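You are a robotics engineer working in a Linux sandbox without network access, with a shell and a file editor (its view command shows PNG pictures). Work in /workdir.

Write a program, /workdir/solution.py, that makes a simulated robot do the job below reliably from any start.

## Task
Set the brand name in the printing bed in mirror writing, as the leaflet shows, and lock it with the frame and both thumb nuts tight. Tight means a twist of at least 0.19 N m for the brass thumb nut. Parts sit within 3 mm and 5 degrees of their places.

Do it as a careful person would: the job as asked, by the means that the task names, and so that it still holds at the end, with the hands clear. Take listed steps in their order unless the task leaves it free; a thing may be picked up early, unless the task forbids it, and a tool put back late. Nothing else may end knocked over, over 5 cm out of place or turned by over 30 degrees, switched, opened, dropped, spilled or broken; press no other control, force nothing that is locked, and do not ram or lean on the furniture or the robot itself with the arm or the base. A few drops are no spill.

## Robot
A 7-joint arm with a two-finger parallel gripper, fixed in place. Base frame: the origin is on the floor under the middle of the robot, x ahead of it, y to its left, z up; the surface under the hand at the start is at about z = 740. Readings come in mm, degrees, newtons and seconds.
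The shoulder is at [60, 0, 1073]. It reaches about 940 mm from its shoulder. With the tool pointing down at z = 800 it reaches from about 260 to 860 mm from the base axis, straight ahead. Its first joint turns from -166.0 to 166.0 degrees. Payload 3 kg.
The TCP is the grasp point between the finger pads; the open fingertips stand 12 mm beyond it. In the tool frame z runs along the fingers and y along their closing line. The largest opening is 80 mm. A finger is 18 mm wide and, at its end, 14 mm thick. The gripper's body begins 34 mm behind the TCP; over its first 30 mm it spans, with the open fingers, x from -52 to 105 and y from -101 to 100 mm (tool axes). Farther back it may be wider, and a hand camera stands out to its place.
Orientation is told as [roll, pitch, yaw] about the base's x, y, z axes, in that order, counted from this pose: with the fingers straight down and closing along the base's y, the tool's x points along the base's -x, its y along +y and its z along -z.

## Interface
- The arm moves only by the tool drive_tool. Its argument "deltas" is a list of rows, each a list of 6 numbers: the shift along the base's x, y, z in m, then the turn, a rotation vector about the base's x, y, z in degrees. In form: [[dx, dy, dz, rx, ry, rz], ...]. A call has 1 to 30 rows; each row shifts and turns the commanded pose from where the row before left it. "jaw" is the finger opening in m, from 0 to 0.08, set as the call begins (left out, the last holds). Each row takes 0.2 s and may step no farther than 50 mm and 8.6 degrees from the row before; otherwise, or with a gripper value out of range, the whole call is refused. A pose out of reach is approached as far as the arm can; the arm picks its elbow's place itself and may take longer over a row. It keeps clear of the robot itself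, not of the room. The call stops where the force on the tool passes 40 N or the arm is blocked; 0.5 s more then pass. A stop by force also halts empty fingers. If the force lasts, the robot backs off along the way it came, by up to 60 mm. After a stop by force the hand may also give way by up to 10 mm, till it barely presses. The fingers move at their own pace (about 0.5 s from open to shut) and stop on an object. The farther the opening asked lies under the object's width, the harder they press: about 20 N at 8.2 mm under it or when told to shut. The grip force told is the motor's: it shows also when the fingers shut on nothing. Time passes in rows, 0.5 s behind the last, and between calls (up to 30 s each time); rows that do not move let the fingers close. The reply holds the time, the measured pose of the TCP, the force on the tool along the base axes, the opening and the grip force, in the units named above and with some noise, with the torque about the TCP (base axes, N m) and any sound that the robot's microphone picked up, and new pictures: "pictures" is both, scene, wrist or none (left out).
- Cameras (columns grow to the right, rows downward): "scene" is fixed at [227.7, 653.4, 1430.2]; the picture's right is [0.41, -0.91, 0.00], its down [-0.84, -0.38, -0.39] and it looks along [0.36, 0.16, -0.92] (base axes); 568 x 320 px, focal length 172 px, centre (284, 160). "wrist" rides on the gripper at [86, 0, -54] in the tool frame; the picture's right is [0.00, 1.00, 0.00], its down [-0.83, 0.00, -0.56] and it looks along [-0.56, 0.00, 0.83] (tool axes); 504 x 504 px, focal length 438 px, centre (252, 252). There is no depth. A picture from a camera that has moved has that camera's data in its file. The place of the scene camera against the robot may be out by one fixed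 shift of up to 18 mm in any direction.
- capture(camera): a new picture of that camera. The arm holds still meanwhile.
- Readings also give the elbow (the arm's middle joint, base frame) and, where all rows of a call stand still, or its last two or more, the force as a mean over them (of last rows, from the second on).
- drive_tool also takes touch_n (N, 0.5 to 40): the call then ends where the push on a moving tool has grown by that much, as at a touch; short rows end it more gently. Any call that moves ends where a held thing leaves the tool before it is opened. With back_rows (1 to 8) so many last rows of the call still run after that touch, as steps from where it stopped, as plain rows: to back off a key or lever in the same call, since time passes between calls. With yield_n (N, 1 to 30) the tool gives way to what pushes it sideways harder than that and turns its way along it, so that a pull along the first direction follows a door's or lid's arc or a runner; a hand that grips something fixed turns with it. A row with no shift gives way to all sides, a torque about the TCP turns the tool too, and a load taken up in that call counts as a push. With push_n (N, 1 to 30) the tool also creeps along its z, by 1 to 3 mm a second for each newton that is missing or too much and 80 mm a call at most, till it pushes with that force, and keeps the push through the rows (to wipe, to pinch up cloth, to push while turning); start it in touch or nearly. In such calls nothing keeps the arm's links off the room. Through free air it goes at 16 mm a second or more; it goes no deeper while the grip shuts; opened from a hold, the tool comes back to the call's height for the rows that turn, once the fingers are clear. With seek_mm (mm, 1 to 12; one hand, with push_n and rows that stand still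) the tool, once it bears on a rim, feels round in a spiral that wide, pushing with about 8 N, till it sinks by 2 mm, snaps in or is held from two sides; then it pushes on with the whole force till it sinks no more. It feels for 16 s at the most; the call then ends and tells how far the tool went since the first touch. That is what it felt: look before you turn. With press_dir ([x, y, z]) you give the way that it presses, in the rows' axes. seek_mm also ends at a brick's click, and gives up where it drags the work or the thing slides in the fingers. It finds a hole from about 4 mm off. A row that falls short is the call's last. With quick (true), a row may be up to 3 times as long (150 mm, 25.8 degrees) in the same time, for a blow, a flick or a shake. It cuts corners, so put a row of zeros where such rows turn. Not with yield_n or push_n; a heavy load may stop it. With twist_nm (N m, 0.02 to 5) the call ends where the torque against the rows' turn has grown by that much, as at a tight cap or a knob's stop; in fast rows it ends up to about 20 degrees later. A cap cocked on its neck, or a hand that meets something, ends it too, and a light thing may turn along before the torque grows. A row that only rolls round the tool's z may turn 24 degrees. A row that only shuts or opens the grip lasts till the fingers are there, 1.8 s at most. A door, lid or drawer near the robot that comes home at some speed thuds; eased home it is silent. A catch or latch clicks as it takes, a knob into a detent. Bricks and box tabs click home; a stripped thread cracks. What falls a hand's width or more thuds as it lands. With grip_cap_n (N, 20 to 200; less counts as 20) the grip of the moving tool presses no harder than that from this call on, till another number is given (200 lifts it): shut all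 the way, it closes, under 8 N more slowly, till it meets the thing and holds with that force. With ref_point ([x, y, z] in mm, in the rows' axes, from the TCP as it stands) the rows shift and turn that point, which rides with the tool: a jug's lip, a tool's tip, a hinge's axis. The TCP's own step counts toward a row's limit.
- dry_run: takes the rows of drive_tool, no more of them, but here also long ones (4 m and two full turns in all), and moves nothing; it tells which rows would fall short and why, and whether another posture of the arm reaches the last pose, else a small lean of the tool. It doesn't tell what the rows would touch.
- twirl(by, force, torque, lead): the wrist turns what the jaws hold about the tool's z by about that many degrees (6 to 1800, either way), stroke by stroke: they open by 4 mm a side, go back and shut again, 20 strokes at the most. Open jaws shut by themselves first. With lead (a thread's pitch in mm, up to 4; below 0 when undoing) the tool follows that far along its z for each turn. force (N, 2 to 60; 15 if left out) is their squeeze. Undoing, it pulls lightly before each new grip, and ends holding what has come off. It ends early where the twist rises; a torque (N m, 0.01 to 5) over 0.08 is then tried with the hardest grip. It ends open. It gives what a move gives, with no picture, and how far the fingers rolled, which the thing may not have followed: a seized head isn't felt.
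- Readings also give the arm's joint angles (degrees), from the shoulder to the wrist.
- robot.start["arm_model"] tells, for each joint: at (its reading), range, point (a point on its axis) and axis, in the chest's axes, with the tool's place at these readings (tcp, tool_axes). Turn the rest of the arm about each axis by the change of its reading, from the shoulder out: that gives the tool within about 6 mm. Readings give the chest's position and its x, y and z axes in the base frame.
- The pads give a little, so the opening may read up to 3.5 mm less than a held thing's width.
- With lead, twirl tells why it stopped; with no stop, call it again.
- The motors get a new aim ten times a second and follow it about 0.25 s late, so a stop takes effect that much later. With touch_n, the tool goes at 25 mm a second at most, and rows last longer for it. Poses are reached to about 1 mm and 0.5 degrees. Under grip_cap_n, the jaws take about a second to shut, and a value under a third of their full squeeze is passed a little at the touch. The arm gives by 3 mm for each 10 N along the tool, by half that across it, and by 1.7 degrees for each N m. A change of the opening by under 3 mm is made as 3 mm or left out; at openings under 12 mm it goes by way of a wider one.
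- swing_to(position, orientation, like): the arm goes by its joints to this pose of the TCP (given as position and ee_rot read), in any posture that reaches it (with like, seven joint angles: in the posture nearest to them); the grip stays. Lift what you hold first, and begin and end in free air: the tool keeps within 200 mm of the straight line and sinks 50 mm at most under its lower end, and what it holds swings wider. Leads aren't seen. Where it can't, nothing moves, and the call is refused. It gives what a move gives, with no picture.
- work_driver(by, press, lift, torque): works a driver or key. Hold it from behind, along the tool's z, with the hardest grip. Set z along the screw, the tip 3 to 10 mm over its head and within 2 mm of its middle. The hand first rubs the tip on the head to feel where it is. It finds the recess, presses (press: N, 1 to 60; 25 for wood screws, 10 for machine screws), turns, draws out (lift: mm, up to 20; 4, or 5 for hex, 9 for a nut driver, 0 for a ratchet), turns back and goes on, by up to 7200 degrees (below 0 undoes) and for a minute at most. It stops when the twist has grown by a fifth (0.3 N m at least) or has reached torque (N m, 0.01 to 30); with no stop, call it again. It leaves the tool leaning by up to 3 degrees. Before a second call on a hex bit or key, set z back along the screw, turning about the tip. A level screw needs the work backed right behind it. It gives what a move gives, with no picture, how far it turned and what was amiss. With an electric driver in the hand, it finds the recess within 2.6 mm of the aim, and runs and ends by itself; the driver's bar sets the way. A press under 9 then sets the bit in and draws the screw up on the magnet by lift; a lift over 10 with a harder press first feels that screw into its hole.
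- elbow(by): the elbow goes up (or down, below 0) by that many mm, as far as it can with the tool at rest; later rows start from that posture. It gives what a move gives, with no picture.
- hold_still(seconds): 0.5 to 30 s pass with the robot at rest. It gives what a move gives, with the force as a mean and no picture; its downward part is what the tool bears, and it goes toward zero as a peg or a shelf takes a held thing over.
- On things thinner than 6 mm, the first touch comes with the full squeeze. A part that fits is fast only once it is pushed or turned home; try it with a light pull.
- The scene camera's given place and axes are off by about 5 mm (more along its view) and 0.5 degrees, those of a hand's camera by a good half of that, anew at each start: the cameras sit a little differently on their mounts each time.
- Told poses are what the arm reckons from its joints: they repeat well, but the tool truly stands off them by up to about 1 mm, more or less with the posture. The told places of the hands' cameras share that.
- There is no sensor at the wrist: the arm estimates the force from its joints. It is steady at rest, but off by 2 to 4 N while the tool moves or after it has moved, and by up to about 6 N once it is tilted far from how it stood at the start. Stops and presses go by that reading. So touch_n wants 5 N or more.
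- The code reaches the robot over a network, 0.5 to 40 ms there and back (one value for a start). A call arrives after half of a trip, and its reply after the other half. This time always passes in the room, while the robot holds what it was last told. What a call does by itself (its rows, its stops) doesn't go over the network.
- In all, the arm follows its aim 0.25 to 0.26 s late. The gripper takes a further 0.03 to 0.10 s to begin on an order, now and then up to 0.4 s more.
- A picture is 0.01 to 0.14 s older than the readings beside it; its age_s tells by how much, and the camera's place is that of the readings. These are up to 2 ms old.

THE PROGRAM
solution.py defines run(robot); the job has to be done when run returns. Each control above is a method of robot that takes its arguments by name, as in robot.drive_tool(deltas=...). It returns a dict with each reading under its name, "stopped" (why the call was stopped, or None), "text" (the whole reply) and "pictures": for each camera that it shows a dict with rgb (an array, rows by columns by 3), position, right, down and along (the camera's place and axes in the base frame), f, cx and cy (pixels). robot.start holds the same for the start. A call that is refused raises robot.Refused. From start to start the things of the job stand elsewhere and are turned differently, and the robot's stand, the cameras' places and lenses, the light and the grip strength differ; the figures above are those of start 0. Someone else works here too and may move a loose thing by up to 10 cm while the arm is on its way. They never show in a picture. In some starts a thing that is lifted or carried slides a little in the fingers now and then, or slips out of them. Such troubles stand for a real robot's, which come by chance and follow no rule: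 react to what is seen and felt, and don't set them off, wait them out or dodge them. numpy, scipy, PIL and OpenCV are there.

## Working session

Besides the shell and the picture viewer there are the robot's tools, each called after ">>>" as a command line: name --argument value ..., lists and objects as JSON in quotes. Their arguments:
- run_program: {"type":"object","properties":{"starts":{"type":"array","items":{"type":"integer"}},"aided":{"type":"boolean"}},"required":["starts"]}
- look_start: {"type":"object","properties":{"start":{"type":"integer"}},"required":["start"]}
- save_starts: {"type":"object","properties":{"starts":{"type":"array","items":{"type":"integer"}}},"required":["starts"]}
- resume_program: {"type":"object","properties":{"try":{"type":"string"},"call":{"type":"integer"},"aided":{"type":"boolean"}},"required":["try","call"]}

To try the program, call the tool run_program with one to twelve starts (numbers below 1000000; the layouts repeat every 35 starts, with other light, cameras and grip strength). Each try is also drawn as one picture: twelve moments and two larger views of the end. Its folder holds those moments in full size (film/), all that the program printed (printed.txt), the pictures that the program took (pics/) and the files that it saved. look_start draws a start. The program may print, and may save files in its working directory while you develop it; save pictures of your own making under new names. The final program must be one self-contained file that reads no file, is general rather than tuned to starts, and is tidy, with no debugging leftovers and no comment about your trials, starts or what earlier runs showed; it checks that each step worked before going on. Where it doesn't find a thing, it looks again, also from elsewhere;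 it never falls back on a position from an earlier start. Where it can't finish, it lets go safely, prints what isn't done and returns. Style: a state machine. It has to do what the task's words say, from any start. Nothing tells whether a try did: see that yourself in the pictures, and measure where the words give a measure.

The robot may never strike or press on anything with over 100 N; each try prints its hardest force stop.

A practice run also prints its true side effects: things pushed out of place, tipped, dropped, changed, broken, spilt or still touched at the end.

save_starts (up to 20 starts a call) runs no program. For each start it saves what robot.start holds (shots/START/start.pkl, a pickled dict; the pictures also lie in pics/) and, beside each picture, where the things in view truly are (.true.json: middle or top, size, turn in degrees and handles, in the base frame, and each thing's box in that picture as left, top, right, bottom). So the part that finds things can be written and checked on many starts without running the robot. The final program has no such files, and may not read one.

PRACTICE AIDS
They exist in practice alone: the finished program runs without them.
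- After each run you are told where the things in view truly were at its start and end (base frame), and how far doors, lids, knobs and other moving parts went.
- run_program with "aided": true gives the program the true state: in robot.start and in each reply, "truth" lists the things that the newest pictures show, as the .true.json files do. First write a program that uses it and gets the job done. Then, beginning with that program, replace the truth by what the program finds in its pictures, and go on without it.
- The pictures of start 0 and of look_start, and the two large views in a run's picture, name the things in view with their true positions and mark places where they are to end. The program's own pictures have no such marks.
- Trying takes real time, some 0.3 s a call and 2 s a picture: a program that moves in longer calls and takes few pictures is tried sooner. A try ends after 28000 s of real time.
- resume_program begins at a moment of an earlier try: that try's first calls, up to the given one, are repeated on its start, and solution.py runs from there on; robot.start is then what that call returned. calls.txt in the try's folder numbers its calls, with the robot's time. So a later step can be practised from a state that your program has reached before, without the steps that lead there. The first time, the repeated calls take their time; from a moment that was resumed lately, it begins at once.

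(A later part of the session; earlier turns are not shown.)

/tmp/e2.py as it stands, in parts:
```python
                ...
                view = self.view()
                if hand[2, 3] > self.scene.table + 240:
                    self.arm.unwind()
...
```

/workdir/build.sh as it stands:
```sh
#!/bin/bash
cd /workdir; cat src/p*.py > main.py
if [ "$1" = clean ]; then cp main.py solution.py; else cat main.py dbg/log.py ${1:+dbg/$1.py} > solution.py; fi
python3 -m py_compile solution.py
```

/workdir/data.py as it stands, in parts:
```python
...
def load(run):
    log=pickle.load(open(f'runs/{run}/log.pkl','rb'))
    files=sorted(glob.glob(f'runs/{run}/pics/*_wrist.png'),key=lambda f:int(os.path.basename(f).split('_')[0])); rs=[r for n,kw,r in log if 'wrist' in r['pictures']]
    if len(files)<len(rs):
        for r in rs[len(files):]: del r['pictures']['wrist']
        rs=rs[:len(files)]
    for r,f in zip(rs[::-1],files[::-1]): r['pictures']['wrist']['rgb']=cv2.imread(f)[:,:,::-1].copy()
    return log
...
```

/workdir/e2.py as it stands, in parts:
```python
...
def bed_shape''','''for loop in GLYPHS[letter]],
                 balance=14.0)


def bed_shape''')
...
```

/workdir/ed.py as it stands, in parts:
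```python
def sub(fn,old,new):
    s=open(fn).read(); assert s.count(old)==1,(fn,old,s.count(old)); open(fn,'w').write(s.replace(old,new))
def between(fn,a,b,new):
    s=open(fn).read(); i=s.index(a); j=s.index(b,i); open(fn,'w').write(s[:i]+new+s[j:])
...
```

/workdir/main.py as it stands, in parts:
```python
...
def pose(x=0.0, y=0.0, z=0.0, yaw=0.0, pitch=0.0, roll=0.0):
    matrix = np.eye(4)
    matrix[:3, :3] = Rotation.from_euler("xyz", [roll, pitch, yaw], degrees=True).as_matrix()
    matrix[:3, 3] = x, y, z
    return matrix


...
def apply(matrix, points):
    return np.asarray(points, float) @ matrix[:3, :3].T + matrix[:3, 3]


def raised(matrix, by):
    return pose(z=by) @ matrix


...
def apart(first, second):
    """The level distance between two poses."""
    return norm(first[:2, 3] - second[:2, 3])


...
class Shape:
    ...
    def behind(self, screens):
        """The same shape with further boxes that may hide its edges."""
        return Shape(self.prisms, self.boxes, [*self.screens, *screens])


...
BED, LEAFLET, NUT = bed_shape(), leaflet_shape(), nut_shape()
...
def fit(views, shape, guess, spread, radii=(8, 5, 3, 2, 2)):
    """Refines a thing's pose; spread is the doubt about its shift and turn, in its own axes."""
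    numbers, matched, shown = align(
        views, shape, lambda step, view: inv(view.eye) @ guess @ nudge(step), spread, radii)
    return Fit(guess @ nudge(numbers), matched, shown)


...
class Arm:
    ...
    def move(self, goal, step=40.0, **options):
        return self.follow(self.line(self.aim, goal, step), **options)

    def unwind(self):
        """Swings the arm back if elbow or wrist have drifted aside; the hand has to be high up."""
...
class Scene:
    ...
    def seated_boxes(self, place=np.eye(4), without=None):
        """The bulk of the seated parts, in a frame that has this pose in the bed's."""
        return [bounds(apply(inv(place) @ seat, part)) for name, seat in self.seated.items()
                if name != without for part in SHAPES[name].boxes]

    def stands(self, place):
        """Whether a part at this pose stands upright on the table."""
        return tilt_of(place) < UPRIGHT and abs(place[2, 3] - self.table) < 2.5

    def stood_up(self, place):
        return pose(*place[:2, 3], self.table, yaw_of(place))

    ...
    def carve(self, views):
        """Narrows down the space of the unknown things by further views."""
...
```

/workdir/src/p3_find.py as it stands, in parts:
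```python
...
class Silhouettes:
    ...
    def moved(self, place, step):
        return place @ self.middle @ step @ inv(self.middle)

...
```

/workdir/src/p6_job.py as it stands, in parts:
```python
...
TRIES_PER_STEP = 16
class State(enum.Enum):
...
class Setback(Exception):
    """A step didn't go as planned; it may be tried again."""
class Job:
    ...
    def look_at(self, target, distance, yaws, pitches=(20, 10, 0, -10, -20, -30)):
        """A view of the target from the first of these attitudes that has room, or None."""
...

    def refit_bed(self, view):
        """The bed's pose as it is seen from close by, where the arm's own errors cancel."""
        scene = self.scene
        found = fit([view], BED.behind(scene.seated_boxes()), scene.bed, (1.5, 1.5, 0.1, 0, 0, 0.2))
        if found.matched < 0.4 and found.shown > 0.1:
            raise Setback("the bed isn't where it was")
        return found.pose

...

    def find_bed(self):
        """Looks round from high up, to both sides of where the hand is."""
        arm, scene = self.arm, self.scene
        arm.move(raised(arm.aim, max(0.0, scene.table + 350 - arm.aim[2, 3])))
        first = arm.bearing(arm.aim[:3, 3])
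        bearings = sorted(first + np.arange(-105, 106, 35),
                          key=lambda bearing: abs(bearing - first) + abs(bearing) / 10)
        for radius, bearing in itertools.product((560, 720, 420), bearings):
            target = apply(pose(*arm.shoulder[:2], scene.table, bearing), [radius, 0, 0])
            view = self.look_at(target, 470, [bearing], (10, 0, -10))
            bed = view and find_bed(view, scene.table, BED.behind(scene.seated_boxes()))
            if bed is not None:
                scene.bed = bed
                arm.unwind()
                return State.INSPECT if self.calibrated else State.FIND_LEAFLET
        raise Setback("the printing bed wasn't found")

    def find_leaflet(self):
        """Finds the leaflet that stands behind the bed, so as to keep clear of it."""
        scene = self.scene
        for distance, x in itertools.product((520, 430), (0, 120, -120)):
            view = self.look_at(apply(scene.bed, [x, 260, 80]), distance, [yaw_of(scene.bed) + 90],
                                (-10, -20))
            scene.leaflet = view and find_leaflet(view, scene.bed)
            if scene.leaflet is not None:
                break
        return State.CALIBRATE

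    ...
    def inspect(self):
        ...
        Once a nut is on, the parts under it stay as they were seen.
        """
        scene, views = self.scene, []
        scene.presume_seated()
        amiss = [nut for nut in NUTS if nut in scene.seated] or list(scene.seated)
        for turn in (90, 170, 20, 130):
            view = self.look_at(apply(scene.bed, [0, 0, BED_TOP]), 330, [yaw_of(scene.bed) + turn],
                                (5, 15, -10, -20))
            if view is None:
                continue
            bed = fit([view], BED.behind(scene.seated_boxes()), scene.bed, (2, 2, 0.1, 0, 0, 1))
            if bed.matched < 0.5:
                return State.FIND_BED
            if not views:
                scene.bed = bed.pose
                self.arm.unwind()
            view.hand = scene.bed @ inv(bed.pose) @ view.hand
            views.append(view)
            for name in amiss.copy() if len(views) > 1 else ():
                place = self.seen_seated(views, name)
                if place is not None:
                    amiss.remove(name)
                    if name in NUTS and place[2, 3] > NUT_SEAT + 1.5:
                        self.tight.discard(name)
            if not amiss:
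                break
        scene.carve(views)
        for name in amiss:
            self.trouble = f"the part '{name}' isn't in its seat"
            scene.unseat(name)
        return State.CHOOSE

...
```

```bash
cd /workdir; sed -i 's/if hand\[2, 3\] > self.scene.table + 240:/if distance > 300:/' /tmp/e2.py; cat >> /tmp/e2.py <<'E'
between(p6,'    def find_bed(self):','    def find_leaflet(self):','''    def find_bed(self):
        """Looks round from high up; a second view tells the bed from its picture in the leaflet."""
        arm, scene = self.arm, self.scene
        self.tries["bed"] += 1
        if self.tries["bed"] > TRIES_PER_STEP:
            return State.GIVE_UP
        arm.move(raised(arm.aim, max(0.0, scene.table + 350 - arm.aim[2, 3])))
        first = arm.bearing(arm.aim[:3, 3])
        bearings = sorted(first + np.arange(-105, 106, 35),
                          key=lambda bearing: abs(bearing - first) + abs(bearing) / 10)
        for radius, bearing in itertools.product((560, 720, 420), bearings):
            target = apply(pose(*arm.shoulder[:2], scene.table, bearing), [radius, 0, 0])
            bed = self.bed_from_afar(target, [bearing])
            if bed is not None:
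                again = self.bed_from_afar(bed[:3, 3], bearing + np.array([60, -60]))
                if again is not None and apart(bed, again) < 25:
                    scene.bed = scene.stood_up(again)
                    return State.INSPECT if self.calibrated else State.FIND_LEAFLET
        raise Setback("the printing bed wasn't found")

''')
sub(p6,'''    def refit_bed(self, view):
''','''    def bed_from_afar(self, target, yaws):
        """The bed's pose if a view from high over this point shows it, else None."""
        view = self.look_at(target, 470, yaws, (10, 0, -10))
        return view and find_bed(view, self.scene.table, self.scene.bed_shape())

    def follow_bed(self, view):
        """The bed's fit in a view of all of it, in which it may have been moved."""
        scene, guesses = self.scene, [self.scene.bed]
        afresh = find_bed(view, scene.table, scene.bed_shape())
        if afresh is not None and 4 < apart(afresh, scene.bed) < 150:
            guesses.append(scene.stood_up(afresh))
        return max((fit([view], scene.bed_shape(), guess, (2, 2, 0.1, 0, 0, 1)) for guess in guesses),
                   key=lambda each: each.matched)

    def refit_bed(self, view):
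''')
sub(p6,'''        found = fit([view], BED.behind(scene.seated_boxes()), scene.bed, (1.5, 1.5, 0.1, 0, 0, 0.2))
        if found.matched < 0.4 and''','''        found = fit([view], scene.bed_shape(), scene.bed, (1.5, 1.5, 0.1, 0, 0, 0.2))
        if found.matched < 0.3 and''')
sub(p5,'''    def stands(self, place):
''','''    def bed_shape(self):
        return BED.behind(self.seated_boxes())

    def stands(self, place):
''')
sub(p6,'''            if view is None:
                continue
            bed = fit([view], BED.behind(scene.seated_boxes()), scene.bed, (2, 2, 0.1, 0, 0, 1))
            if bed.matched < 0.5:
                return State.FIND_BED
            if not views:
                scene.bed = bed.pose
                self.arm.unwind()
''','''            bed = view and self.follow_bed(view)
            if bed is None or bed.matched < 0.5:
                continue
            if not views or apart(bed.pose, scene.bed) > 4:
                scene.bed, views = bed.pose, []
''')
sub(p6,'''            if not amiss:
                break
        scene.carve(views)
''','''            if not amiss:
                break
        if len(views) < (2 if amiss else 1):
            return State.FIND_BED
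        scene.carve(views)
''')
E
python3 /tmp/e2.py; ./build.sh; sed -n '/def inspect/,/def recover/p' src/p6_job.py; cat dbg/drops.py
```

```text
    def inspect(self):
        """Looks at what has been set from two sides or more; what is amiss is an open step again.

        Once a nut is on, the parts under it stay as they were seen.
        """
        scene, views = self.scene, []
        scene.presume_seated()
        amiss = [nut for nut in NUTS if nut in scene.seated] or list(scene.seated)
        for turn in (90, 170, 20, 130):
            view = self.look_at(apply(scene.bed, [0, 0, BED_TOP]), 330, [yaw_of(scene.bed) + turn],
                                (5, 15, -10, -20))
            bed = view and self.follow_bed(view)
            if bed is None or bed.matched < 0.5:
                continue
            if not views or apart(bed.pose, scene.bed) > 4:
                scene.bed, views = bed.pose, []
            view.hand = scene.bed @ inv(bed.pose) @ view.hand
            views.append(view)
            for name in amiss.copy() if len(views) > 1 else ():
                place = self.seen_seated(views, name)
                if place is not None:
                    amiss.remove(name)
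                    if name in NUTS and place[2, 3] > NUT_SEAT + 1.5:
                        self.tight.discard(name)
            if not amiss:
                break
        if len(views) < (2 if amiss else 1):
            return State.FIND_BED
        scene.carve(views)
        for name in amiss:
            self.trouble = f"the part '{name}' isn't in its seat"
            scene.unseat(name)
        return State.CHOOSE

    def recover(self):


# harness: lets parts fall on purpose over the bed
def experiment(robot):
    rng=np.random.default_rng(int(robot.start['pictures']['wrist']['rgb'].sum())%100000)
    todo=set(rng.choice(list(BRAND),DROP_LETTERS,replace=False))|set(DROP_OTHERS)
    say('DROPS',sorted(todo))
    tr=Job.travel
    def travel(self,goal,**o):
        if self.held is not None and self.part in todo and o.get('picture'):
            todo.discard(self.part)
            way=self.planner.way(goal,self.arm.opening,[(SHAPES[self.part],self.held)])
            d=rng.uniform(0,60); k=max(i for i,h in enumerate(way) if i==0 or apart(h,goal)>d)
            a,b=way[k],way[min(k+1,len(way)-1)]
            at=self.arm.line(a,b,3.0); at=at[rng.integers(len(at))]
            self.arm.follow(way[:k+1]+[at]); self.arm.set_jaw(self.arm.opening+rng.uniform(2,8)); self.arm.set_jaw(0.0)
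            say('  DROPPED',self.part,'at',_p(inv(self.scene.bed)@self.arm.hand@self.held))
            raise Setback('dropped on purpose')
        return tr(self,goal,**o)
    Job.travel=travel
    Job(robot).run()
DROP_LETTERS=2; DROP_OTHERS=['frame',*NUTS]
```

```bash
cd /workdir; cat > t_moved.py <<'E'
import pickle,glob,numpy as np,os
for r in sorted(glob.glob('runs/0[12]*')):
    try: log=pickle.load(open(r+'/log.pkl','rb'))
    except Exception: continue
    if len(log)<100: continue
    last={}; out=[]
    for i,(n,kw,rd) in enumerate(log):
        T=rd.get('truth',[]); names=[t['name'] for t in T]
        for t in T:
            if names.count(t['name'])>1 or 'nut' in t['name'] or 'post' in t['name']: continue
            c=np.array(t['centre'],float)
            if t['name'] in last:
                j,c0=last[t['name']]; d=np.linalg.norm((c-c0)[:2])
                if d>12:
                    near=min(np.linalg.norm(np.array(x[2]['position'])-c0) for x in log[j:i+1])
                    if near>110 and c0[2]<790: out.append(f"{t['name']} {j}->{i} d{d:.0f} near{near:.0f}")
            last[t['name']]=(i,c)
    if out: print(r,out)
E
python3 t_moved.py
```

```text
runs/022_start34 ['letter l block 264->265 d39 near129', 'letter i block 264->265 d39 near146', 'letter c block 264->265 d39 near163', 'letter o block 264->265 d40 near187', 'letter t block 264->265 d39 near211', 'locking frame 264->265 d40 near131', 'printing bed 264->265 d39 near132']
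runs/027_start20 ['letter i block 164->165 d12 near143']
runs/027_start23 ['frame rest 262->263 d13 near126']
runs/028_start24 ['frame rest 274->275 d18 near127']
runs/028_start3 ['frame rest 259->260 d25 near115']
runs/029_start14 ['frame rest 372->373 d25 near177']
```

```bash
cd /workdir; ./build.sh; python3 -m pyflakes main.py 2>/dev/null | head
```

```text
(no output)
```

>>> run_program --starts '[43,57,62,67,68,69,35,39,41,44,58,65]' --aided true

```text
start 43: the program ran to its end; ended at 1052 s after 560 calls; force stops 0; side effects: none; picture: runs/030_start43/film.png
truly, at the start (base frame, mm): letter m block middle [298.0, 488.0, 756.0], turned -151.0 degrees; letter a block middle [210.0, 502.0, 756.0], turned 138.0 degrees; letter r block middle [366.0, 430.0, 756.0], turned 67.0 degrees; letter l block middle [595.0, 411.0, 756.0], turned -108.0 degrees; letter i block middle [353.0, 350.0, 756.0], turned -140.0 degrees; letter c block middle [348.0, 828.0, 756.0], turned 21.0 degrees; letter o block middle [509.0, 340.0, 756.0], turned -38.0 degrees; letter t block middle [217.0, 730.0, 756.0], turned 119.0 degrees; locking frame middle [486.0, 583.0, 756.0], turned -42.0 degrees; brass thumb nut middle [147.0, 667.0, 747.0], turned -168.0 degrees; brass thumb nut middle [648.0, 450.0, 747.0], turned -47.0 degrees; printing bed middle [395.0, 536.0, 759.0], turned -45.0 degrees
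truly, at the end (base frame, mm): letter m block middle [447.0, 482.0, 768.0], turned -45.0 degrees; letter a block middle [428.0, 502.0, 768.0], turned -45.0 degrees; letter r block middle [411.0, 519.0, 768.0], turned -45.0 degrees; letter l block middle [395.0, 534.0, 768.0], turned -46.0 degrees; letter i block middle [384.0, 546.0, 768.0], turned -46.0 degrees; letter c block middle [371.0, 559.0, 768.0], turned -46.0 degrees; letter o block middle [355.0, 576.0, 768.0], turned 134.0 degrees; letter t block middle [339.0, 592.0, 768.0], turned -46.0 degrees; locking frame middle [395.0, 535.0, 764.0], turned 135.0 degrees; brass thumb nut middle [303.0, 628.0, 774.0], turned 41.0 degrees; brass thumb nut middle [486.0, 443.0, 774.0], turned -18.0 degrees; printing bed middle [394.0, 536.0, 759.0], turned -45.0 degrees; frame rest middle [485.0, 582.0, 747.0], turned -42.0 degrees; leaflet middle [641.0, 734.0, 873.0], turned -45.0 degrees
real 1258 cpu 33 calls 561

start 57: the program ran to its end; ended at 1134 s after 606 calls; force stops 0; side effects: none; picture: runs/030_start57/film.png
truly, at the start (base frame, mm): letter m block middle [266.0, 552.0, 756.0], turned -137.0 degrees; letter a block middle [263.0, 428.0, 756.0], turned 100.0 degrees; letter r block middle [467.0, 315.0, 756.0], turned 10.0 degrees; letter l block middle [601.0, 379.0, 756.0], turned -38.0 degrees; letter i block middle [569.0, 404.0, 756.0], turned 125.0 degrees; letter c block middle [207.0, 689.0, 756.0], turned -45.0 degrees; letter o block middle [392.0, 408.0, 756.0], turned 114.0 degrees; letter t block middle [388.0, 814.0, 756.0], turned -55.0 degrees; locking frame middle [466.0, 626.0, 756.0], turned -40.0 degrees; brass thumb nut middle [278.0, 780.0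, 747.0], turned 83.0 degrees; brass thumb nut middle [319.0, 394.0, 747.0], turned -176.0 degrees
truly, at the end (base frame, mm): letter m block middle [447.0, 483.0, 768.0], turned -45.0 degrees; letter a block middle [427.0, 502.0, 768.0], turned -45.0 degrees; letter r block middle [410.0, 520.0, 768.0], turned -45.0 degrees; letter l block middle [394.0, 535.0, 768.0], turned -45.0 degrees; letter i block middle [383.0, 547.0, 768.0], turned 135.0 degrees; letter c block middle [370.0, 559.0, 768.0], turned -45.0 degrees; letter o block middle [354.0, 576.0, 768.0], turned 135.0 degrees; letter t block middle [338.0, 592.0, 768.0], turned -45.0 degrees; locking frame middle [392.0, 537.0, 764.0], turned 135.0 degrees; brass thumb nut middle [301.0, 628.0, 774.0], turned 12.0 degrees; brass thumb nut middle [485.0, 444.0, 774.0], turned -166.0 degrees; printing bed middle [393.0, 536.0, 759.0], turned -45.0 degrees; frame rest middle [466.0, 627.0, 747.0], turned -40.0 degrees; leaflet middle [694.0, 675.0, 873.0], turned -48.0 degrees
truly, parts that move: light switch rocker turns from -7 (shut) to 7 (open) degrees: 7 at the start, 7 to 7 on the way, 7 at the end
real 1318 cpu 40 calls 607

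start 62: the program ran to its end; ended at 1125 s after 610 calls; force stops 3, the hardest at 41 N; side effects: none; picture: runs/030_start62/film.png
truly, at the start (base frame, mm): letter m block middle [621.0, 183.0, 756.0], turned -12.0 degrees; letter a block middle [609.0, 284.0, 756.0], turned -7.0 degrees; letter r block middle [563.0, 216.0, 756.0], turned 2.0 degrees; letter l block middle [592.0, 34.0, 756.0], turned -175.0 degrees; letter i block middle [552.0, 136.0, 756.0], turned -96.0 degrees; letter c block middle [550.0, 361.0, 756.0], turned -26.0 degrees; letter o block middle [706.0, -10.0, 756.0], turned -66.0 degrees; letter t block middle [718.0, 541.0, 756.0], turned -133.0 degrees; locking frame middle [841.0, 346.0, 755.0], turned 100.0 degrees; brass thumb nut middle [741.0, -65.0, 747.0], turned -31.0 degrees; printing bed middle [708.0, 200.0, 759.0], turned -90.0 degrees; frame rest middle [822.0, 208.0, 747.0], turned -93.0 degrees
truly, at the end (base frame, mm): letter m block middle [708.0, 124.0, 768.0], turned -90.0 degrees; letter a block middle [708.0, 152.0, 768.0], turned -90.0 degrees; letter r block middle [708.0, 177.0, 768.0], turned -90.0 degrees; letter l block middle [708.0, 198.0, 768.0], turned -90.0 degrees; letter i block middle [708.0, 215.0, 768.0], turned -90.0 degrees; letter c block middle [708.0, 232.0, 768.0], turned -90.0 degrees; letter o block middle [708.0, 256.0, 768.0], turned 90.0 degrees; letter t block middle [708.0, 279.0, 768.0], turned -90.0 degrees; locking frame middle [708.0, 200.0, 764.0], turned 90.0 degrees; brass thumb nut middle [708.0, 330.0, 774.0], turned -25.0 degrees; brass thumb nut middle [708.0, 70.0, 774.0], turned -4.0 degrees; printing bed middle [708.0, 200.0, 759.0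], turned -90.0 degrees; frame rest middle [822.0, 209.0, 747.0], turned -93.0 degrees; leaflet middle [1029.0, 141.0, 873.0], turned -95.0 degrees
truly, parts that move: light switch rocker turns from -7 (shut) to 7 (open) degrees: 7 at the start, 7 to 7 on the way, 7 at the end
real 1325 cpu 44 calls 611

start 67: the program ran to its end; ended at 997 s after 562 calls; force stops 0; side effects: none; picture: runs/030_start67/film.png
truly, at the start (base frame, mm): letter m block middle [154.0, 676.0, 756.0], turned 122.0 degrees; letter a block middle [301.0, 757.0, 756.0], turned 63.0 degrees; letter r block middle [460.0, 350.0, 756.0], turned -27.0 degrees; letter l block middle [376.0, 352.0, 756.0], turned -71.0 degrees; letter i block middle [413.0, 411.0, 756.0], turned 100.0 degrees; letter c block middle [270.0, 452.0, 756.0], turned 153.0 degrees; letter o block middle [524.0, 318.0, 756.0], turned 15.0 degrees; letter t block middle [191.0, 784.0, 756.0], turned 80.0 degrees; locking frame middle [461.0, 693.0, 756.0], turned -46.0 degrees; brass thumb nut middle [595.0, 404.0, 747.0], turned 173.0 degrees; printing bed middle [394.0, 536.0, 759.0], turned -45.0 degrees
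truly, at the end (base frame, mm): letter m block middle [448.0, 482.0, 768.0], turned -45.0 degrees; letter a block middle [428.0, 502.0, 768.0], turned -45.0 degrees; letter r block middle [411.0, 520.0, 768.0], turned -45.0 degrees; letter l block middle [396.0, 535.0, 768.0], turned -45.0 degrees; letter i block middle [384.0, 546.0, 768.0], turned 134.0 degrees; letter c block middle [372.0, 558.0, 768.0], turned -46.0 degrees; letter o block middle [355.0, 575.0, 768.0], turned 134.0 degrees; letter t block middle [338.0, 592.0, 768.0], turned -45.0 degrees; locking frame middle [394.0, 536.0, 764.0], turned -45.0 degrees; brass thumb nut middle [303.0, 628.0, 774.0], turned 117.0 degrees; brass thumb nut middle [486.0, 443.0, 774.0], turned -159.0 degrees; printing bed middle [395.0, 536.0, 759.0], turned -45.0 degrees; frame rest middle [453.0, 655.0, 747.0], turned -41.0 degrees; leaflet middle [565.0, 824.0, 873.0], turned -40.0 degrees
real 1216 cpu 32 calls 563

start 68: the program ran to its end; ended at 1034 s after 568 calls; force stops 2, the hardest at 40 N; side effects: none; picture: runs/030_start68/film.png
truly, at the start (base frame, mm): letter m block middle [198.0, 686.0, 756.0], turned -135.0 degrees; letter a block middle [76.0, 626.0, 756.0], turned -141.0 degrees; letter r block middle [210.0, 426.0, 756.0], turned 102.0 degrees; letter l block middle [445.0, 202.0, 756.0], turned -129.0 degrees; letter i block middle [570.0, 474.0, 756.0], turned -90.0 degrees; letter c block middle [200.0, 818.0, 756.0], turned -160.0 degrees; letter o block middle [480.0, 297.0, 756.0], turned 88.0 degrees; letter t block middle [281.0, 462.0, 756.0], turned 19.0 degrees; locking frame middle [411.0, 678.0, 751.0], turned 135.0 degrees; brass thumb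 nut middle [135.0, 500.0, 747.0], turned -141.0 degrees; brass thumb nut middle [500.0, 366.0, 747.0], turned -34.0 degrees; printing bed middle [359.0, 501.0, 759.0], turned -45.0 degrees; pour cone middle [-16.0, 748.0, 758.0], turned -135.0 degrees
truly, at the end (base frame, mm): letter m block middle [413.0, 447.0, 768.0], turned -45.0 degrees; letter a block middle [393.0, 467.0, 768.0], turned -45.0 degrees; letter r block middle [375.0, 484.0, 768.0], turned -45.0 degrees; letter l block middle [360.0, 499.0, 768.0], turned -45.0 degrees; letter i block middle [349.0, 511.0, 768.0], turned -45.0 degrees; letter c block middle [336.0, 524.0, 768.0], turned -45.0 degrees; letter o block middle [320.0, 540.0, 768.0], turned 135.0 degrees; letter t block middle [303.0, 556.0, 768.0], turned -46.0 degrees; locking frame middle [359.0, 501.0, 764.0], turned -45.0 degrees; brass thumb nut middle [267.0, 593.0, 774.0], turned 69.0 degrees; brass thumb nut middle [450.0, 408.0, 774.0], turned 34.0 degrees; printing bed middle [359.0, 500.0, 759.0], turned -45.0 degrees; frame rest middle [440.0, 582.0, 747.0], turned -45.0 degrees; leaflet middle [523.0, 786.0, 873.0], turned -44.0 degrees
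real 1234 cpu 32 calls 569

start 69: the program ran to its end; ended at 1006 s after 566 calls; force stops 1, the hardest at 40 N; side effects: none; picture: runs/030_start69/film.png
truly, at the start (base frame, mm): letter m block middle [57.0, 513.0, 756.0], turned -124.0 degrees; letter a block middle [28.0, 737.0, 756.0], turned 99.0 degrees; letter r block middle [242.0, 343.0, 756.0], turned 141.0 degrees; letter l block middle [199.0, 293.0, 756.0], turned 51.0 degrees; letter i block middle [599.0, 329.0, 756.0], turned 93.0 degrees; letter c block middle [173.0, 697.0, 756.0], turned -115.0 degrees; letter o block middle [450.0, 183.0, 756.0], turned 76.0 degrees; letter t block middle [136.0, 366.0, 756.0], turned 36.0 degrees; locking frame middle [347.0, 505.0, 756.0], turned 141.0 degrees; brass thumb nut middle [92.0, 428.0, 747.0], turned 155.0 degrees; brass thumb nut middle [256.0, 235.0, 747.0], turned -5.0 degrees; printing bed middle [288.0, 430.0, 759.0], turned -45.0 degrees; frame rest middle [358.0, 519.0, 747.0], turned -43.0 degrees
truly, at the end (base frame, mm): letter m block middle [342.0, 375.0, 768.0], turned -45.0 degrees; letter a block middle [322.0, 395.0, 768.0], turned -45.0 degrees; letter r block middle [304.0, 412.0, 768.0], turned -45.0 degrees; letter l block middle [289.0, 427.0, 768.0], turned -45.0 degrees; letter i block middle [278.0, 440.0, 768.0], turned 135.0 degrees; letter c block middle [265.0, 452.0, 768.0], turned -45.0 degrees; letter o block middle [249.0, 468.0, 768.0], turned 135.0 degrees; letter t block middle [233.0, 485.0, 768.0], turned -46.0 degrees; locking frame middle [288.0, 429.0, 764.0], turned -45.0 degrees; brass thumb nut middle [197.0, 522.0, 774.0], turned 7.0 degrees; brass thumb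 nut middle [379.0, 337.0, 774.0], turned 6.0 degrees; printing bed middle [288.0, 429.0, 759.0], turned -45.0 degrees; frame rest middle [359.0, 519.0, 747.0], turned -43.0 degrees; leaflet middle [486.0, 687.0, 873.0], turned -30.0 degrees
real 1260 cpu 39 calls 567

start 35: the program ran to its end; ended at 992 s after 549 calls; force stops 0; side effects: none; picture: runs/030_start35/film.png
truly, at the start (base frame, mm): letter m block middle [156.0, 732.0, 756.0], turned 19.0 degrees; letter a block middle [228.0, 483.0, 756.0], turned -6.0 degrees; letter r block middle [571.0, 411.0, 756.0], turned 25.0 degrees; letter l block middle [441.0, 312.0, 756.0], turned -161.0 degrees; letter i block middle [361.0, 310.0, 756.0], turned 163.0 degrees; letter c block middle [104.0, 632.0, 756.0], turned -132.0 degrees; letter o block middle [323.0, 387.0, 756.0], turned 13.0 degrees; letter t block middle [107.0, 784.0, 756.0], turned -106.0 degrees; locking frame middle [255.0, 777.0, 742.0], turned -47.0 degrees; brass thumb nut middle [227.0, 660.0, 747.0], turned 20.0 degrees; brass thumb nut middle [561.0, 346.0, 747.0], turned -141.0 degrees
truly, at the end (base frame, mm): letter m block middle [412.0, 448.0, 768.0], turned -45.0 degrees; letter a block middle [393.0, 467.0, 768.0], turned -45.0 degrees; letter r block middle [375.0, 485.0, 768.0], turned -45.0 degrees; letter l block middle [360.0, 500.0, 768.0], turned -45.0 degrees; letter i block middle [348.0, 512.0, 768.0], turned -45.0 degrees; letter c block middle [336.0, 524.0, 768.0], turned -45.0 degrees; letter o block middle [320.0, 540.0, 768.0], turned 135.0 degrees; letter t block middle [303.0, 557.0, 768.0], turned -45.0 degrees; locking frame middle [358.0, 502.0, 764.0], turned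 -45.0 degrees; brass thumb nut middle [267.0, 593.0, 774.0], turned -114.0 degrees; brass thumb nut middle [450.0, 409.0, 774.0], turned -116.0 degrees; printing bed middle [359.0, 501.0, 759.0], turned -45.0 degrees; frame rest middle [441.0, 582.0, 747.0], turned -45.0 degrees; leaflet middle [644.0, 685.0, 873.0], turned -39.0 degrees
real 1177 cpu 33 calls 550

start 39: the program ran to its end; ended at 1134 s after 607 calls; force stops 1, the hardest at 40 N; side effects: none; picture: runs/030_start39/film.png
truly, at the start (base frame, mm): letter m block middle [151.0, 689.0, 756.0], turned 28.0 degrees; letter a block middle [220.0, 400.0, 756.0], turned 125.0 degrees; letter r block middle [379.0, 301.0, 756.0], turned 98.0 degrees; letter l block middle [575.0, 305.0, 756.0], turned 134.0 degrees; letter i block middle [422.0, 259.0, 756.0], turned -101.0 degrees; letter c block middle [303.0, 791.0, 756.0], turned -142.0 degrees; letter o block middle [525.0, 250.0, 756.0], turned 47.0 degrees; letter t block middle [32.0, 633.0, 756.0], turned -77.0 degrees; locking frame middle [447.0, 592.0, 756.0], turned 134.0 degrees; brass thumb nut middle [254.0, 480.0, 747.0], turned -136.0 degrees; brass thumb nut middle [322.0, 438.0, 747.0], turned -159.0 degrees; printing bed middle [359.0, 501.0, 759.0], turned -45.0 degrees; frame rest middle [410.0, 577.0, 747.0], turned -46.0 degrees
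truly, at the end (base frame, mm): letter m block middle [414.0, 447.0, 768.0], turned -45.0 degrees; letter a block middle [394.0, 466.0, 768.0], turned -45.0 degrees; letter r block middle [376.0, 483.0, 768.0], turned -45.0 degrees; letter l block middle [361.0, 499.0, 768.0], turned -45.0 degrees; letter i block middle [349.0, 510.0, 768.0], turned -45.0 degrees; letter c block middle [337.0, 523.0, 768.0], turned -45.0 degrees; letter o block middle [321.0, 539.0, 768.0], turned 135.0 degrees; letter t block middle [304.0, 556.0, 768.0], turned -46.0 degrees; locking frame middle [359.0, 500.0, 764.0], turned -45.0 degrees; brass thumb nut middle [268.0, 592.0, 774.0], turned -88.0 degrees; brass thumb nut middle [452.0, 408.0, 774.0], turned -118.0 degrees; printing bed middle [360.0, 500.0, 759.0], turned -45.0 degrees; frame rest middle [414.0, 571.0, 747.0], turned -46.0 degrees; leaflet middle [578.0, 758.0, 873.0], turned -51.0 degrees
truly, parts that move: light switch rocker turns from -7 (shut) to 7 (open) degrees: 7 at the start, 7 to 7 on the way, 7 at the end
real 1293 cpu 45 calls 608

start 41: the program ran to its end; ended at 955 s after 552 calls; force stops 0; side effects: none; picture: runs/030_start41/film.png
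truly, at the start (base frame, mm): letter m block middle [579.0, 491.0, 756.0], turned 15.0 degrees; letter a block middle [604.0, 600.0, 756.0], turned -161.0 degrees; letter r block middle [496.0, 251.0, 756.0], turned -171.0 degrees; letter l block middle [728.0, 23.0, 756.0], turned 18.0 degrees; letter i block middle [623.0, 36.0, 756.0], turned -151.0 degrees; letter c block middle [508.0, 458.0, 756.0], turned 133.0 degrees; letter o block middle [533.0, 364.0, 756.0], turned -160.0 degrees; letter t block middle [495.0, 97.0, 756.0], turned -4.0 degrees; locking frame middle [717.0, 400.0, 751.0], turned -97.0 degrees; brass thumb nut middle [475.0, 542.0, 747.0], turned -111.0 degrees; brass thumb nut middle [687.0, 83.0, 747.0], turned 34.0 degrees; printing bed middle [608.0, 250.0, 759.0], turned -90.0 degrees; pour cone middle [518.0, 690.0, 758.0], turned 180.0 degrees
truly, at the end (base frame, mm): letter m block middle [608.0, 173.0, 768.0], turned -90.0 degrees; letter a block middle [608.0, 201.0, 768.0], turned -90.0 degrees; letter r block middle [608.0, 225.0, 768.0], turned -90.0 degrees; letter l block middle [609.0, 247.0, 768.0], turned -90.0 degrees; letter i block middle [609.0, 263.0, 768.0], turned -90.0 degrees; letter c block middle [609.0, 281.0, 768.0], turned -90.0 degrees; letter o block middle [609.0, 304.0, 768.0], turned -90.0 degrees; letter t block middle [609.0, 327.0, 768.0], turned -91.0 degrees; locking frame middle [608.0, 248.0, 764.0], turned -91.0 degrees; brass thumb nut middle [609.0, 378.0, 774.0], turned -109.0 degrees; brass thumb nut middle [607.0, 118.0, 774.0], turned 59.0 degrees; printing bed middle [608.0, 248.0, 759.0], turned -90.0 degrees; frame rest middle [719.0, 292.0, 747.0], turned -100.0 degrees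; leaflet middle [956.0, 278.0, 873.0], turned -84.0 degrees
real 1127 cpu 31 calls 553

start 44: the program ran to its end; ended at 943 s after 529 calls; force stops 0; side effects: none; picture: runs/030_start44/film.png
truly, at the start (base frame, mm): letter m block middle [32.0, 801.0, 756.0], turned -59.0 degrees; letter a block middle [95.0, 506.0, 756.0], turned -59.0 degrees; letter r block middle [567.0, 613.0, 756.0], turned 72.0 degrees; letter l block middle [402.0, 412.0, 756.0], turned -178.0 degrees; letter i block middle [301.0, 438.0, 756.0], turned 102.0 degrees; letter c block middle [-9.0, 656.0, 756.0], turned 107.0 degrees; letter o block middle [496.0, 452.0, 756.0], turned 104.0 degrees; letter t block middle [112.0, 698.0, 756.0], turned 84.0 degrees; locking frame middle [433.0, 693.0, 751.0], turned -175.0 degrees; brass thumb nut middle [99.0, 574.0, 747.0], turned 146.0 degrees; brass thumb nut middle [531.0, 526.0, 747.0], turned 57.0 degrees; pour cone middle [-140.0, 468.0, 758.0], turned -90.0 degrees; corner post middle [-150.0, 648.0, 775.0], turned 0.0 degrees; corner post middle [-230.0, 648.0, 775.0], turned 0.0 degrees; printing bed middle [300.0, 558.0, 759.0], turned 0.0 degrees; frame rest middle [300.0, 673.0, 747.0], turned 0.0 degrees
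truly, at the end (base frame, mm): letter m block middle [375.0, 558.0, 768.0], turned 0.0 degrees; letter a block middle [347.0, 558.0, 768.0], turned 0.0 degrees; letter r block middle [322.0, 558.0, 768.0], turned 0.0 degrees; letter l block middle [301.0, 558.0, 768.0], turned 0.0 degrees; letter i block middle [284.0, 558.0, 768.0], turned 180.0 degrees; letter c block middle [267.0, 558.0, 768.0], turned 0.0 degrees; letter o block middle [244.0, 558.0, 768.0], turned 180.0 degrees; letter t block middle [221.0, 558.0, 768.0], turned 0.0 degrees; locking frame middle [300.0, 558.0, 764.0], turned -180.0 degrees; brass thumb nut middle [169.0, 558.0, 774.0], turned 114.0 degrees; brass thumb nut middle [429.0, 558.0, 774.0], turned 90.0 degrees; printing bed middle [299.0, 558.0, 759.0], turned 0.0 degrees; frame rest middle [304.0, 673.0, 747.0], turned 0.0 degrees; leaflet middle [385.0, 886.0, 873.0], turned 12.0 degrees
real 1106 cpu 39 calls 530

start 58: the program ran to its end; ended at 1052 s after 585 calls; force stops 0; side effects: none; picture: runs/030_start58/film.png
truly, at the start (base frame, mm): letter m block middle [358.0, 571.0, 756.0], turned 177.0 degrees; letter a block middle [483.0, 453.0, 756.0], turned 105.0 degrees; letter r block middle [549.0, -94.0, 756.0], turned 123.0 degrees; letter l block middle [589.0, -24.0, 756.0], turned -49.0 degrees; letter i block middle [376.0, 30.0, 756.0], turned 94.0 degrees; letter c block middle [403.0, 205.0, 756.0], turned -71.0 degrees; letter o block middle [473.0, -77.0, 756.0], turned -101.0 degrees; letter t block middle [393.0, 280.0, 756.0], turned 44.0 degrees; locking frame middle [613.0, 263.0, 756.0], turned -95.0 degrees; brass thumb nut middle [375.0, 385.0, 747.0], turned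 179.0 degrees; brass thumb nut middle [704.0, -71.0, 747.0], turned 42.0 degrees; printing bed middle [508.0, 200.0, 759.0], turned -90.0 degrees
truly, at the end (base frame, mm): letter m block middle [507.0, 125.0, 768.0], turned -91.0 degrees; letter a block middle [508.0, 153.0, 768.0], turned -90.0 degrees; letter r block middle [508.0, 177.0, 768.0], turned -90.0 degrees; letter l block middle [508.0, 199.0, 768.0], turned -90.0 degrees; letter i block middle [508.0, 215.0, 768.0], turned 90.0 degrees; letter c block middle [508.0, 233.0, 768.0], turned -90.0 degrees; letter o block middle [508.0, 256.0, 768.0], turned -91.0 degrees; letter t block middle [509.0, 279.0, 768.0], turned -91.0 degrees; locking frame middle [508.0, 201.0, 764.0], turned -91.0 degrees; brass thumb nut middle [508.0, 330.0, 774.0], turned -178.0 degrees; brass thumb nut middle [507.0, 70.0, 774.0], turned 25.0 degrees; printing bed middle [508.0, 200.0, 759.0], turned -90.0 degrees; frame rest middle [613.0, 264.0, 747.0], turned -95.0 degrees; leaflet middle [790.0, 236.0, 873.0], turned -91.0 degrees
real 1244 cpu 41 calls 586

start 65: the program ran to its end; ended at 960 s after 559 calls; force stops 0; side effects: none; picture: runs/030_start65/film.png
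truly, at the start (base frame, mm): letter m block middle [96.0, 709.0, 756.0], turned -159.0 degrees; letter a block middle [402.0, 719.0, 756.0], turned -129.0 degrees; letter r block middle [575.0, 547.0, 756.0], turned 124.0 degrees; letter l block middle [425.0, 352.0, 756.0], turned 149.0 degrees; letter i block middle [414.0, 259.0, 756.0], turned 107.0 degrees; letter c block middle [78.0, 603.0, 756.0], turned 64.0 degrees; letter o block middle [302.0, 335.0, 756.0], turned -54.0 degrees; letter t block middle [137.0, 757.0, 756.0], turned -37.0 degrees; locking frame middle [500.0, 482.0, 751.0], turned -46.0 degrees; brass thumb nut middle [293.0, 399.0, 747.0], turned -113.0 degrees; brass thumb nut middle [230.0, 412.0, 747.0], turned 38.0 degrees; printing bed middle [324.0, 536.0, 759.0], turned -45.0 degrees
truly, at the end (base frame, mm): letter m block middle [376.0, 481.0, 768.0], turned -45.0 degrees; letter a block middle [357.0, 502.0, 768.0], turned -45.0 degrees; letter r block middle [339.0, 519.0, 768.0], turned -45.0 degrees; letter l block middle [324.0, 534.0, 768.0], turned -45.0 degrees; letter i block middle [313.0, 546.0, 768.0], turned 135.0 degrees; letter c block middle [301.0, 558.0, 768.0], turned -45.0 degrees; letter o block middle [284.0, 575.0, 768.0], turned -45.0 degrees; letter t block middle [268.0, 592.0, 768.0], turned -46.0 degrees; locking frame middle [324.0, 535.0, 764.0], turned 134.0 degrees; brass thumb nut middle [414.0, 443.0, 774.0], turned -103.0 degrees; brass thumb nut middle [232.0, 628.0, 774.0], turned 66.0 degrees; printing bed middle [323.0, 535.0, 759.0], turned -45.0 degrees; frame rest middle [405.0, 618.0, 747.0], turned -45.0 degrees; leaflet middle [500.0, 824.0, 873.0], turned -48.0 degrees
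real 1195 cpu 27 calls 560
```

```bash
cd /workdir; cp -r src src_v7; for r in runs/030*; do echo == $r; grep -E '!!|NO|jiggle|SEARCH|SHIFT|twist|silh|stop: [^t]|FIND_BED' $r/say.txt | cut -c1-170; cat $r/printed.txt | head -3; done
```

```text
== runs/030_start35
[0] FIND_BED  t=0
[55]   !! Setback the part 'A' wasn't gripped
[58] SEARCH A t=148
[185] SHIFT T t=462
[383]     twist 0.07 0.35 0.33 0.17 0.14 0.09 0.16 0.26 0.17 0.04 0.12 0.07 27.7
[543]     twist 0.17 0.29 0.13 0.05 0.08 0.05 0.10 0.20 0.10 0.16 0.08 0.08 27.2
real 1177 cpu 33 calls 550
== runs/030_start39
[0] FIND_BED  t=0
[32]     stop: stopped in row 5: the held thing left the tool; the commanded pose is now the measured one [150.9, 688.9, 823.4] [2.2, 0.4, -1.0] 0.0 
[32]   !! Setback the part 'M' wasn't lifted
[35] SEARCH M t=94
[48]   !! Setback the part 'M' wasn't gripped
[51] SEARCH M t=145
[83] SHIFT A t=228
[119] SHIFT R t=307
[181] SHIFT C t=463
[245] SEARCH frame t=600
[256] SHIFT frame t=639
[275]     stop: stopped in row 10: the force on the tool passed its limit at 40 N (the readings are from after the stop); the  [370.5, 489.5, 774.7] [1.8, 0.4, -1.8] 55.3
[286] SHIFT first nut t=715
[450]     twist 0.33 0.22 0.14 0.15 0.04 0.28 0.21 0.23 0.08 0.22 0.13 0.24 31.7
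[601]     twist 0.08 0.20 0.29 0.23 0.19 0.04 0.03 0.20 0.38 0.28 0.21 0.10 31.7
real 1293 cpu 45 calls 608
== runs/030_start41
[0] FIND_BED  t=0
[50] SHIFT A t=135
[78]   !! Setback the part 'R' wasn't gripped
[81] SEARCH R t=211
[195] SEARCH frame t=476
[206] SHIFT frame t=510
[392]     twist 0.11 -0.08 0.00 0.26 0.26 0.22 0.06 -0.07 0.17 0.28 0.11 0.30 28.0
[546]     twist 0.20 0.12 0.10 0.08 0.04 0.18 0.13 0.13 0.19 0.08 0.05 0.28 28.0
real 1127 cpu 31 calls 553
== runs/030_start43
[0] FIND_BED  t=0
[12]   !! Setback the arm was stopped on its way
[15] FIND_BED  t=39
[150] SHIFT C t=365
[196] SHIFT T t=485
[210] SHIFT T t=524
[234] SEARCH frame t=591
[405]     twist 0.19 0.18 0.14 0.11 0.04 0.13 0.20 0.15 0.13 0.12 0.11 0.07 27.5
[554]     twist 0.22 0.06 0.07 0.08 0.14 0.22 0.17 0.14 0.07 -0.05 -0.09 0.14 25.8
real 1258 cpu 33 calls 561
== runs/030_start44
[0] FIND_BED  t=0
[35] SHIFT M t=102
[188] SEARCH frame t=447
[198] SHIFT frame t=486
[366]     twist 0.39 -0.10 0.11 0.02 0.12 0.46 0.20 0.25 -0.03 -0.01 0.02 0.40 26.6
[522]     twist 0.24 0.06 0.05 0.17 0.07 0.28 0.31 0.32 0.19 0.08 -0.06 0.29 26.8
real 1106 cpu 39 calls 530
== runs/030_start57
[0] FIND_BED  t=0
[58]   !! Setback the part 'A' wasn't gripped
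[61] SEARCH A t=161
[73] SHIFT A t=201
[86] SHIFT A t=233
[210] SHIFT T t=512
[236] SEARCH frame t=570
[256]     jiggle
[414]     twist 0.06 0.11 -0.03 0.28 0.08 0.01 0.27 0.20 0.17 0.10 0.08 0.02 27.0
[426] SHIFT second nut t=858
[440]     stop: stopped in row 7: the held thing left the tool; the commanded pose is now the measured one [295.5, 642.5, 807.9] [1.9, -1.7, 1.4] 0.0 
[440]   !! Setback the arm was stopped on its way
[443] SEARCH second nut t=899
[600]     twist 0.30 0.04 0.06 0.11 0.06 0.17 0.21 0.25 0.13 0.18 -0.10 0.02 27.9
real 1318 cpu 40 calls 607
== runs/030_start58
[0] FIND_BED  t=0
[34] SHIFT M t=96
[66] SHIFT A t=170
[67]     stop: stopped in row 5: the held thing left the tool; the commanded pose is now the measured one [485.8, 452.5, 813.0] [1.2, 0.4, -1.8] 0.0 
[67]   !! Setback the arm was stopped on its way
[70] SEARCH A t=176
[76]     silhouette 4 like 0.89 tilt 89
[81] SHIFT A t=209
[110] SHIFT R t=283
[111]     stop: stopped in row 11: the held thing left the tool; the commanded pose is now the measured one [641.2, -83.0, 823.3] [0.5, 0.4, -1.0] 0.0 
[111]   !! Setback the arm was stopped on its way
[114] SEARCH R t=290
[232] SEARCH frame t=564
[241] SHIFT frame t=595
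[279]     jiggle
[421]     twist 0.12 0.07 0.12 0.27 0.18 0.13 0.27 -0.02 0.02 0.30 0.24 0.17 30.4
[578]     twist 0.08 0.23 0.20 0.08 0.08 0.05 0.06 0.21 0.26 0.15 0.01 -0.03 31.1
real 1244 cpu 41 calls 586
== runs/030_start62
[0] FIND_BED  t=0
[32]     stop: stopped in row 5: the held thing left the tool; the commanded pose is now the measured one [620.1, 182.4, 823.3] [-0.8, 0.9, -0.3] 0.0 
[32]   !! Setback the part 'M' wasn't lifted
[35] SEARCH M t=94
[168]     stop: stopped in row 1: the force on the tool passed its limit at 40 N (the readings are from after the stop); the c [709.1, 261.8, 813.3] [-1.9, -0.3, -1.9] 35
[174]     stop: stopped in row 1: the force on the tool passed its limit at 41 N (the readings are from after the stop); the c [709.5, 257.7, 804.9] [-0.9, 0.3, 0.5] 35.3
[175]     jiggle
[177]     jiggle
[179]     jiggle
[181]   !! Setback the part 'O' didn't go into its seat
[184]   !! Setback the part 'O' isn't seen in the hand
[186] SHIFT O t=426
[221] SHIFT T t=506
[245] SEARCH frame t=567
[251] SHIFT frame t=582
[263]     stop: stopped in row 1: the force on the tool passed its limit at 40 N (the readings are from after the stop); the c [591.0, 344.1, 752.8] [-2.9, -0.2, -0.6] 15
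[263]   !! Setback the part 'frame' wasn't gripped
[266] SEARCH frame t=622
[281] SHIFT frame t=667
[452]     twist 0.00 0.05 0.30 0.15 0.00 0.08 0.02 0.10 0.04 0.24 0.11 0.10 27.3
[604]     twist 0.19 0.17 0.07 -0.05 -0.10 0.16 0.23 0.15 0.14 0.06 -0.01 0.20 28.4
real 1325 cpu 44 calls 611
== runs/030_start65
[0] FIND_BED  t=0
[37]     stop: stopped in row 8: the held thing left the tool; the commanded pose is now the measured one [184.1, 636.9, 824.2] [1.0, -0.4, 0.9] 0.0 
[37]   !! Setback the arm was stopped on its way
[40] SEARCH M t=103
[209] SEARCH frame t=466
[221] SHIFT frame t=502
[403]     twist 0.19 0.20 0.17 0.13 0.03 0.04 0.07 0.17 0.14 0.11 0.05 -0.04 20.5
[552]     twist 0.10 0.00 0.17 0.22 0.21 0.15 0.07 -0.05 0.08 0.12 0.19 0.05 21.1
real 1195 cpu 27 calls 560
== runs/030_start67
[0] FIND_BED  t=0
[29]   !! Setback the part 'M' isn't where it was
[32] SEARCH M t=85
[116] SHIFT I t=288
[196] SEARCH frame t=470
[207] SHIFT frame t=503
[387]     twist 0.27 0.23 0.07 0.07 0.11 0.29 0.26 0.21 0.16 0.08 0.05 0.27 30.4
[400] SHIFT second nut t=780
[556]     twist 0.06 -0.02 0.23 0.32 0.24 0.16 0.10 0.00 0.24 0.29 0.26 0.19 29.4
real 1216 cpu 32 calls 563
== runs/030_start68
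[0] FIND_BED  t=0
[71] SHIFT R t=173
[142] SHIFT C t=332
[201] SEARCH frame t=471
[211] SHIFT frame t=504
[223]     stop: stopped in row 1: the force on the tool passed its limit at 40 N (the readings are from after the stop); the c [195.7, 697.0, 751.2] [-1.9, 1.1, -0.6] 55.
[224]   !! Setback the part 'frame' isn't seen in the hand
[226] SHIFT frame t=544
[251]     stop: stopped in row 1: the force on the tool passed its limit at 40 N (the readings are from after the stop); the c [370.3, 489.4, 773.3] [-0.6, -0.3, 1.2] 68.
[405]     twist -0.02 0.02 0.20 0.08 0.07 0.11 0.05 0.01 0.15 0.19 0.14 0.07 28.4
[562]     twist 0.03 0.01 0.05 0.01 0.12 0.10 0.09 0.12 0.05 -0.02 0.07 0.21 26.7
real 1234 cpu 32 calls 569
== runs/030_start69
[0] FIND_BED  t=0
[37]   !! Setback the part 'M' wasn't gripped
[40] SEARCH M t=105
[52] SHIFT M t=143
[86] SHIFT A t=235
[219] SEARCH frame t=544
[375]     stop: stopped in row 1: the force on the tool passed its limit at 40 N (the readings are from after the stop); the c [380.4, 337.3, 783.5] [-0.6, -3.0, 0.9] 23.
[395]     twist 0.24 0.12 0.12 0.03 -0.01 -0.01 0.22 0.13 0.09 0.09 -0.01 0.13 20.6
[559]     twist -0.03 -0.01 0.07 0.22 0.16 0.11 0.06 -0.04 0.13 0.20 0.12 0.01 21.2
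real 1260 cpu 39 calls 567
```

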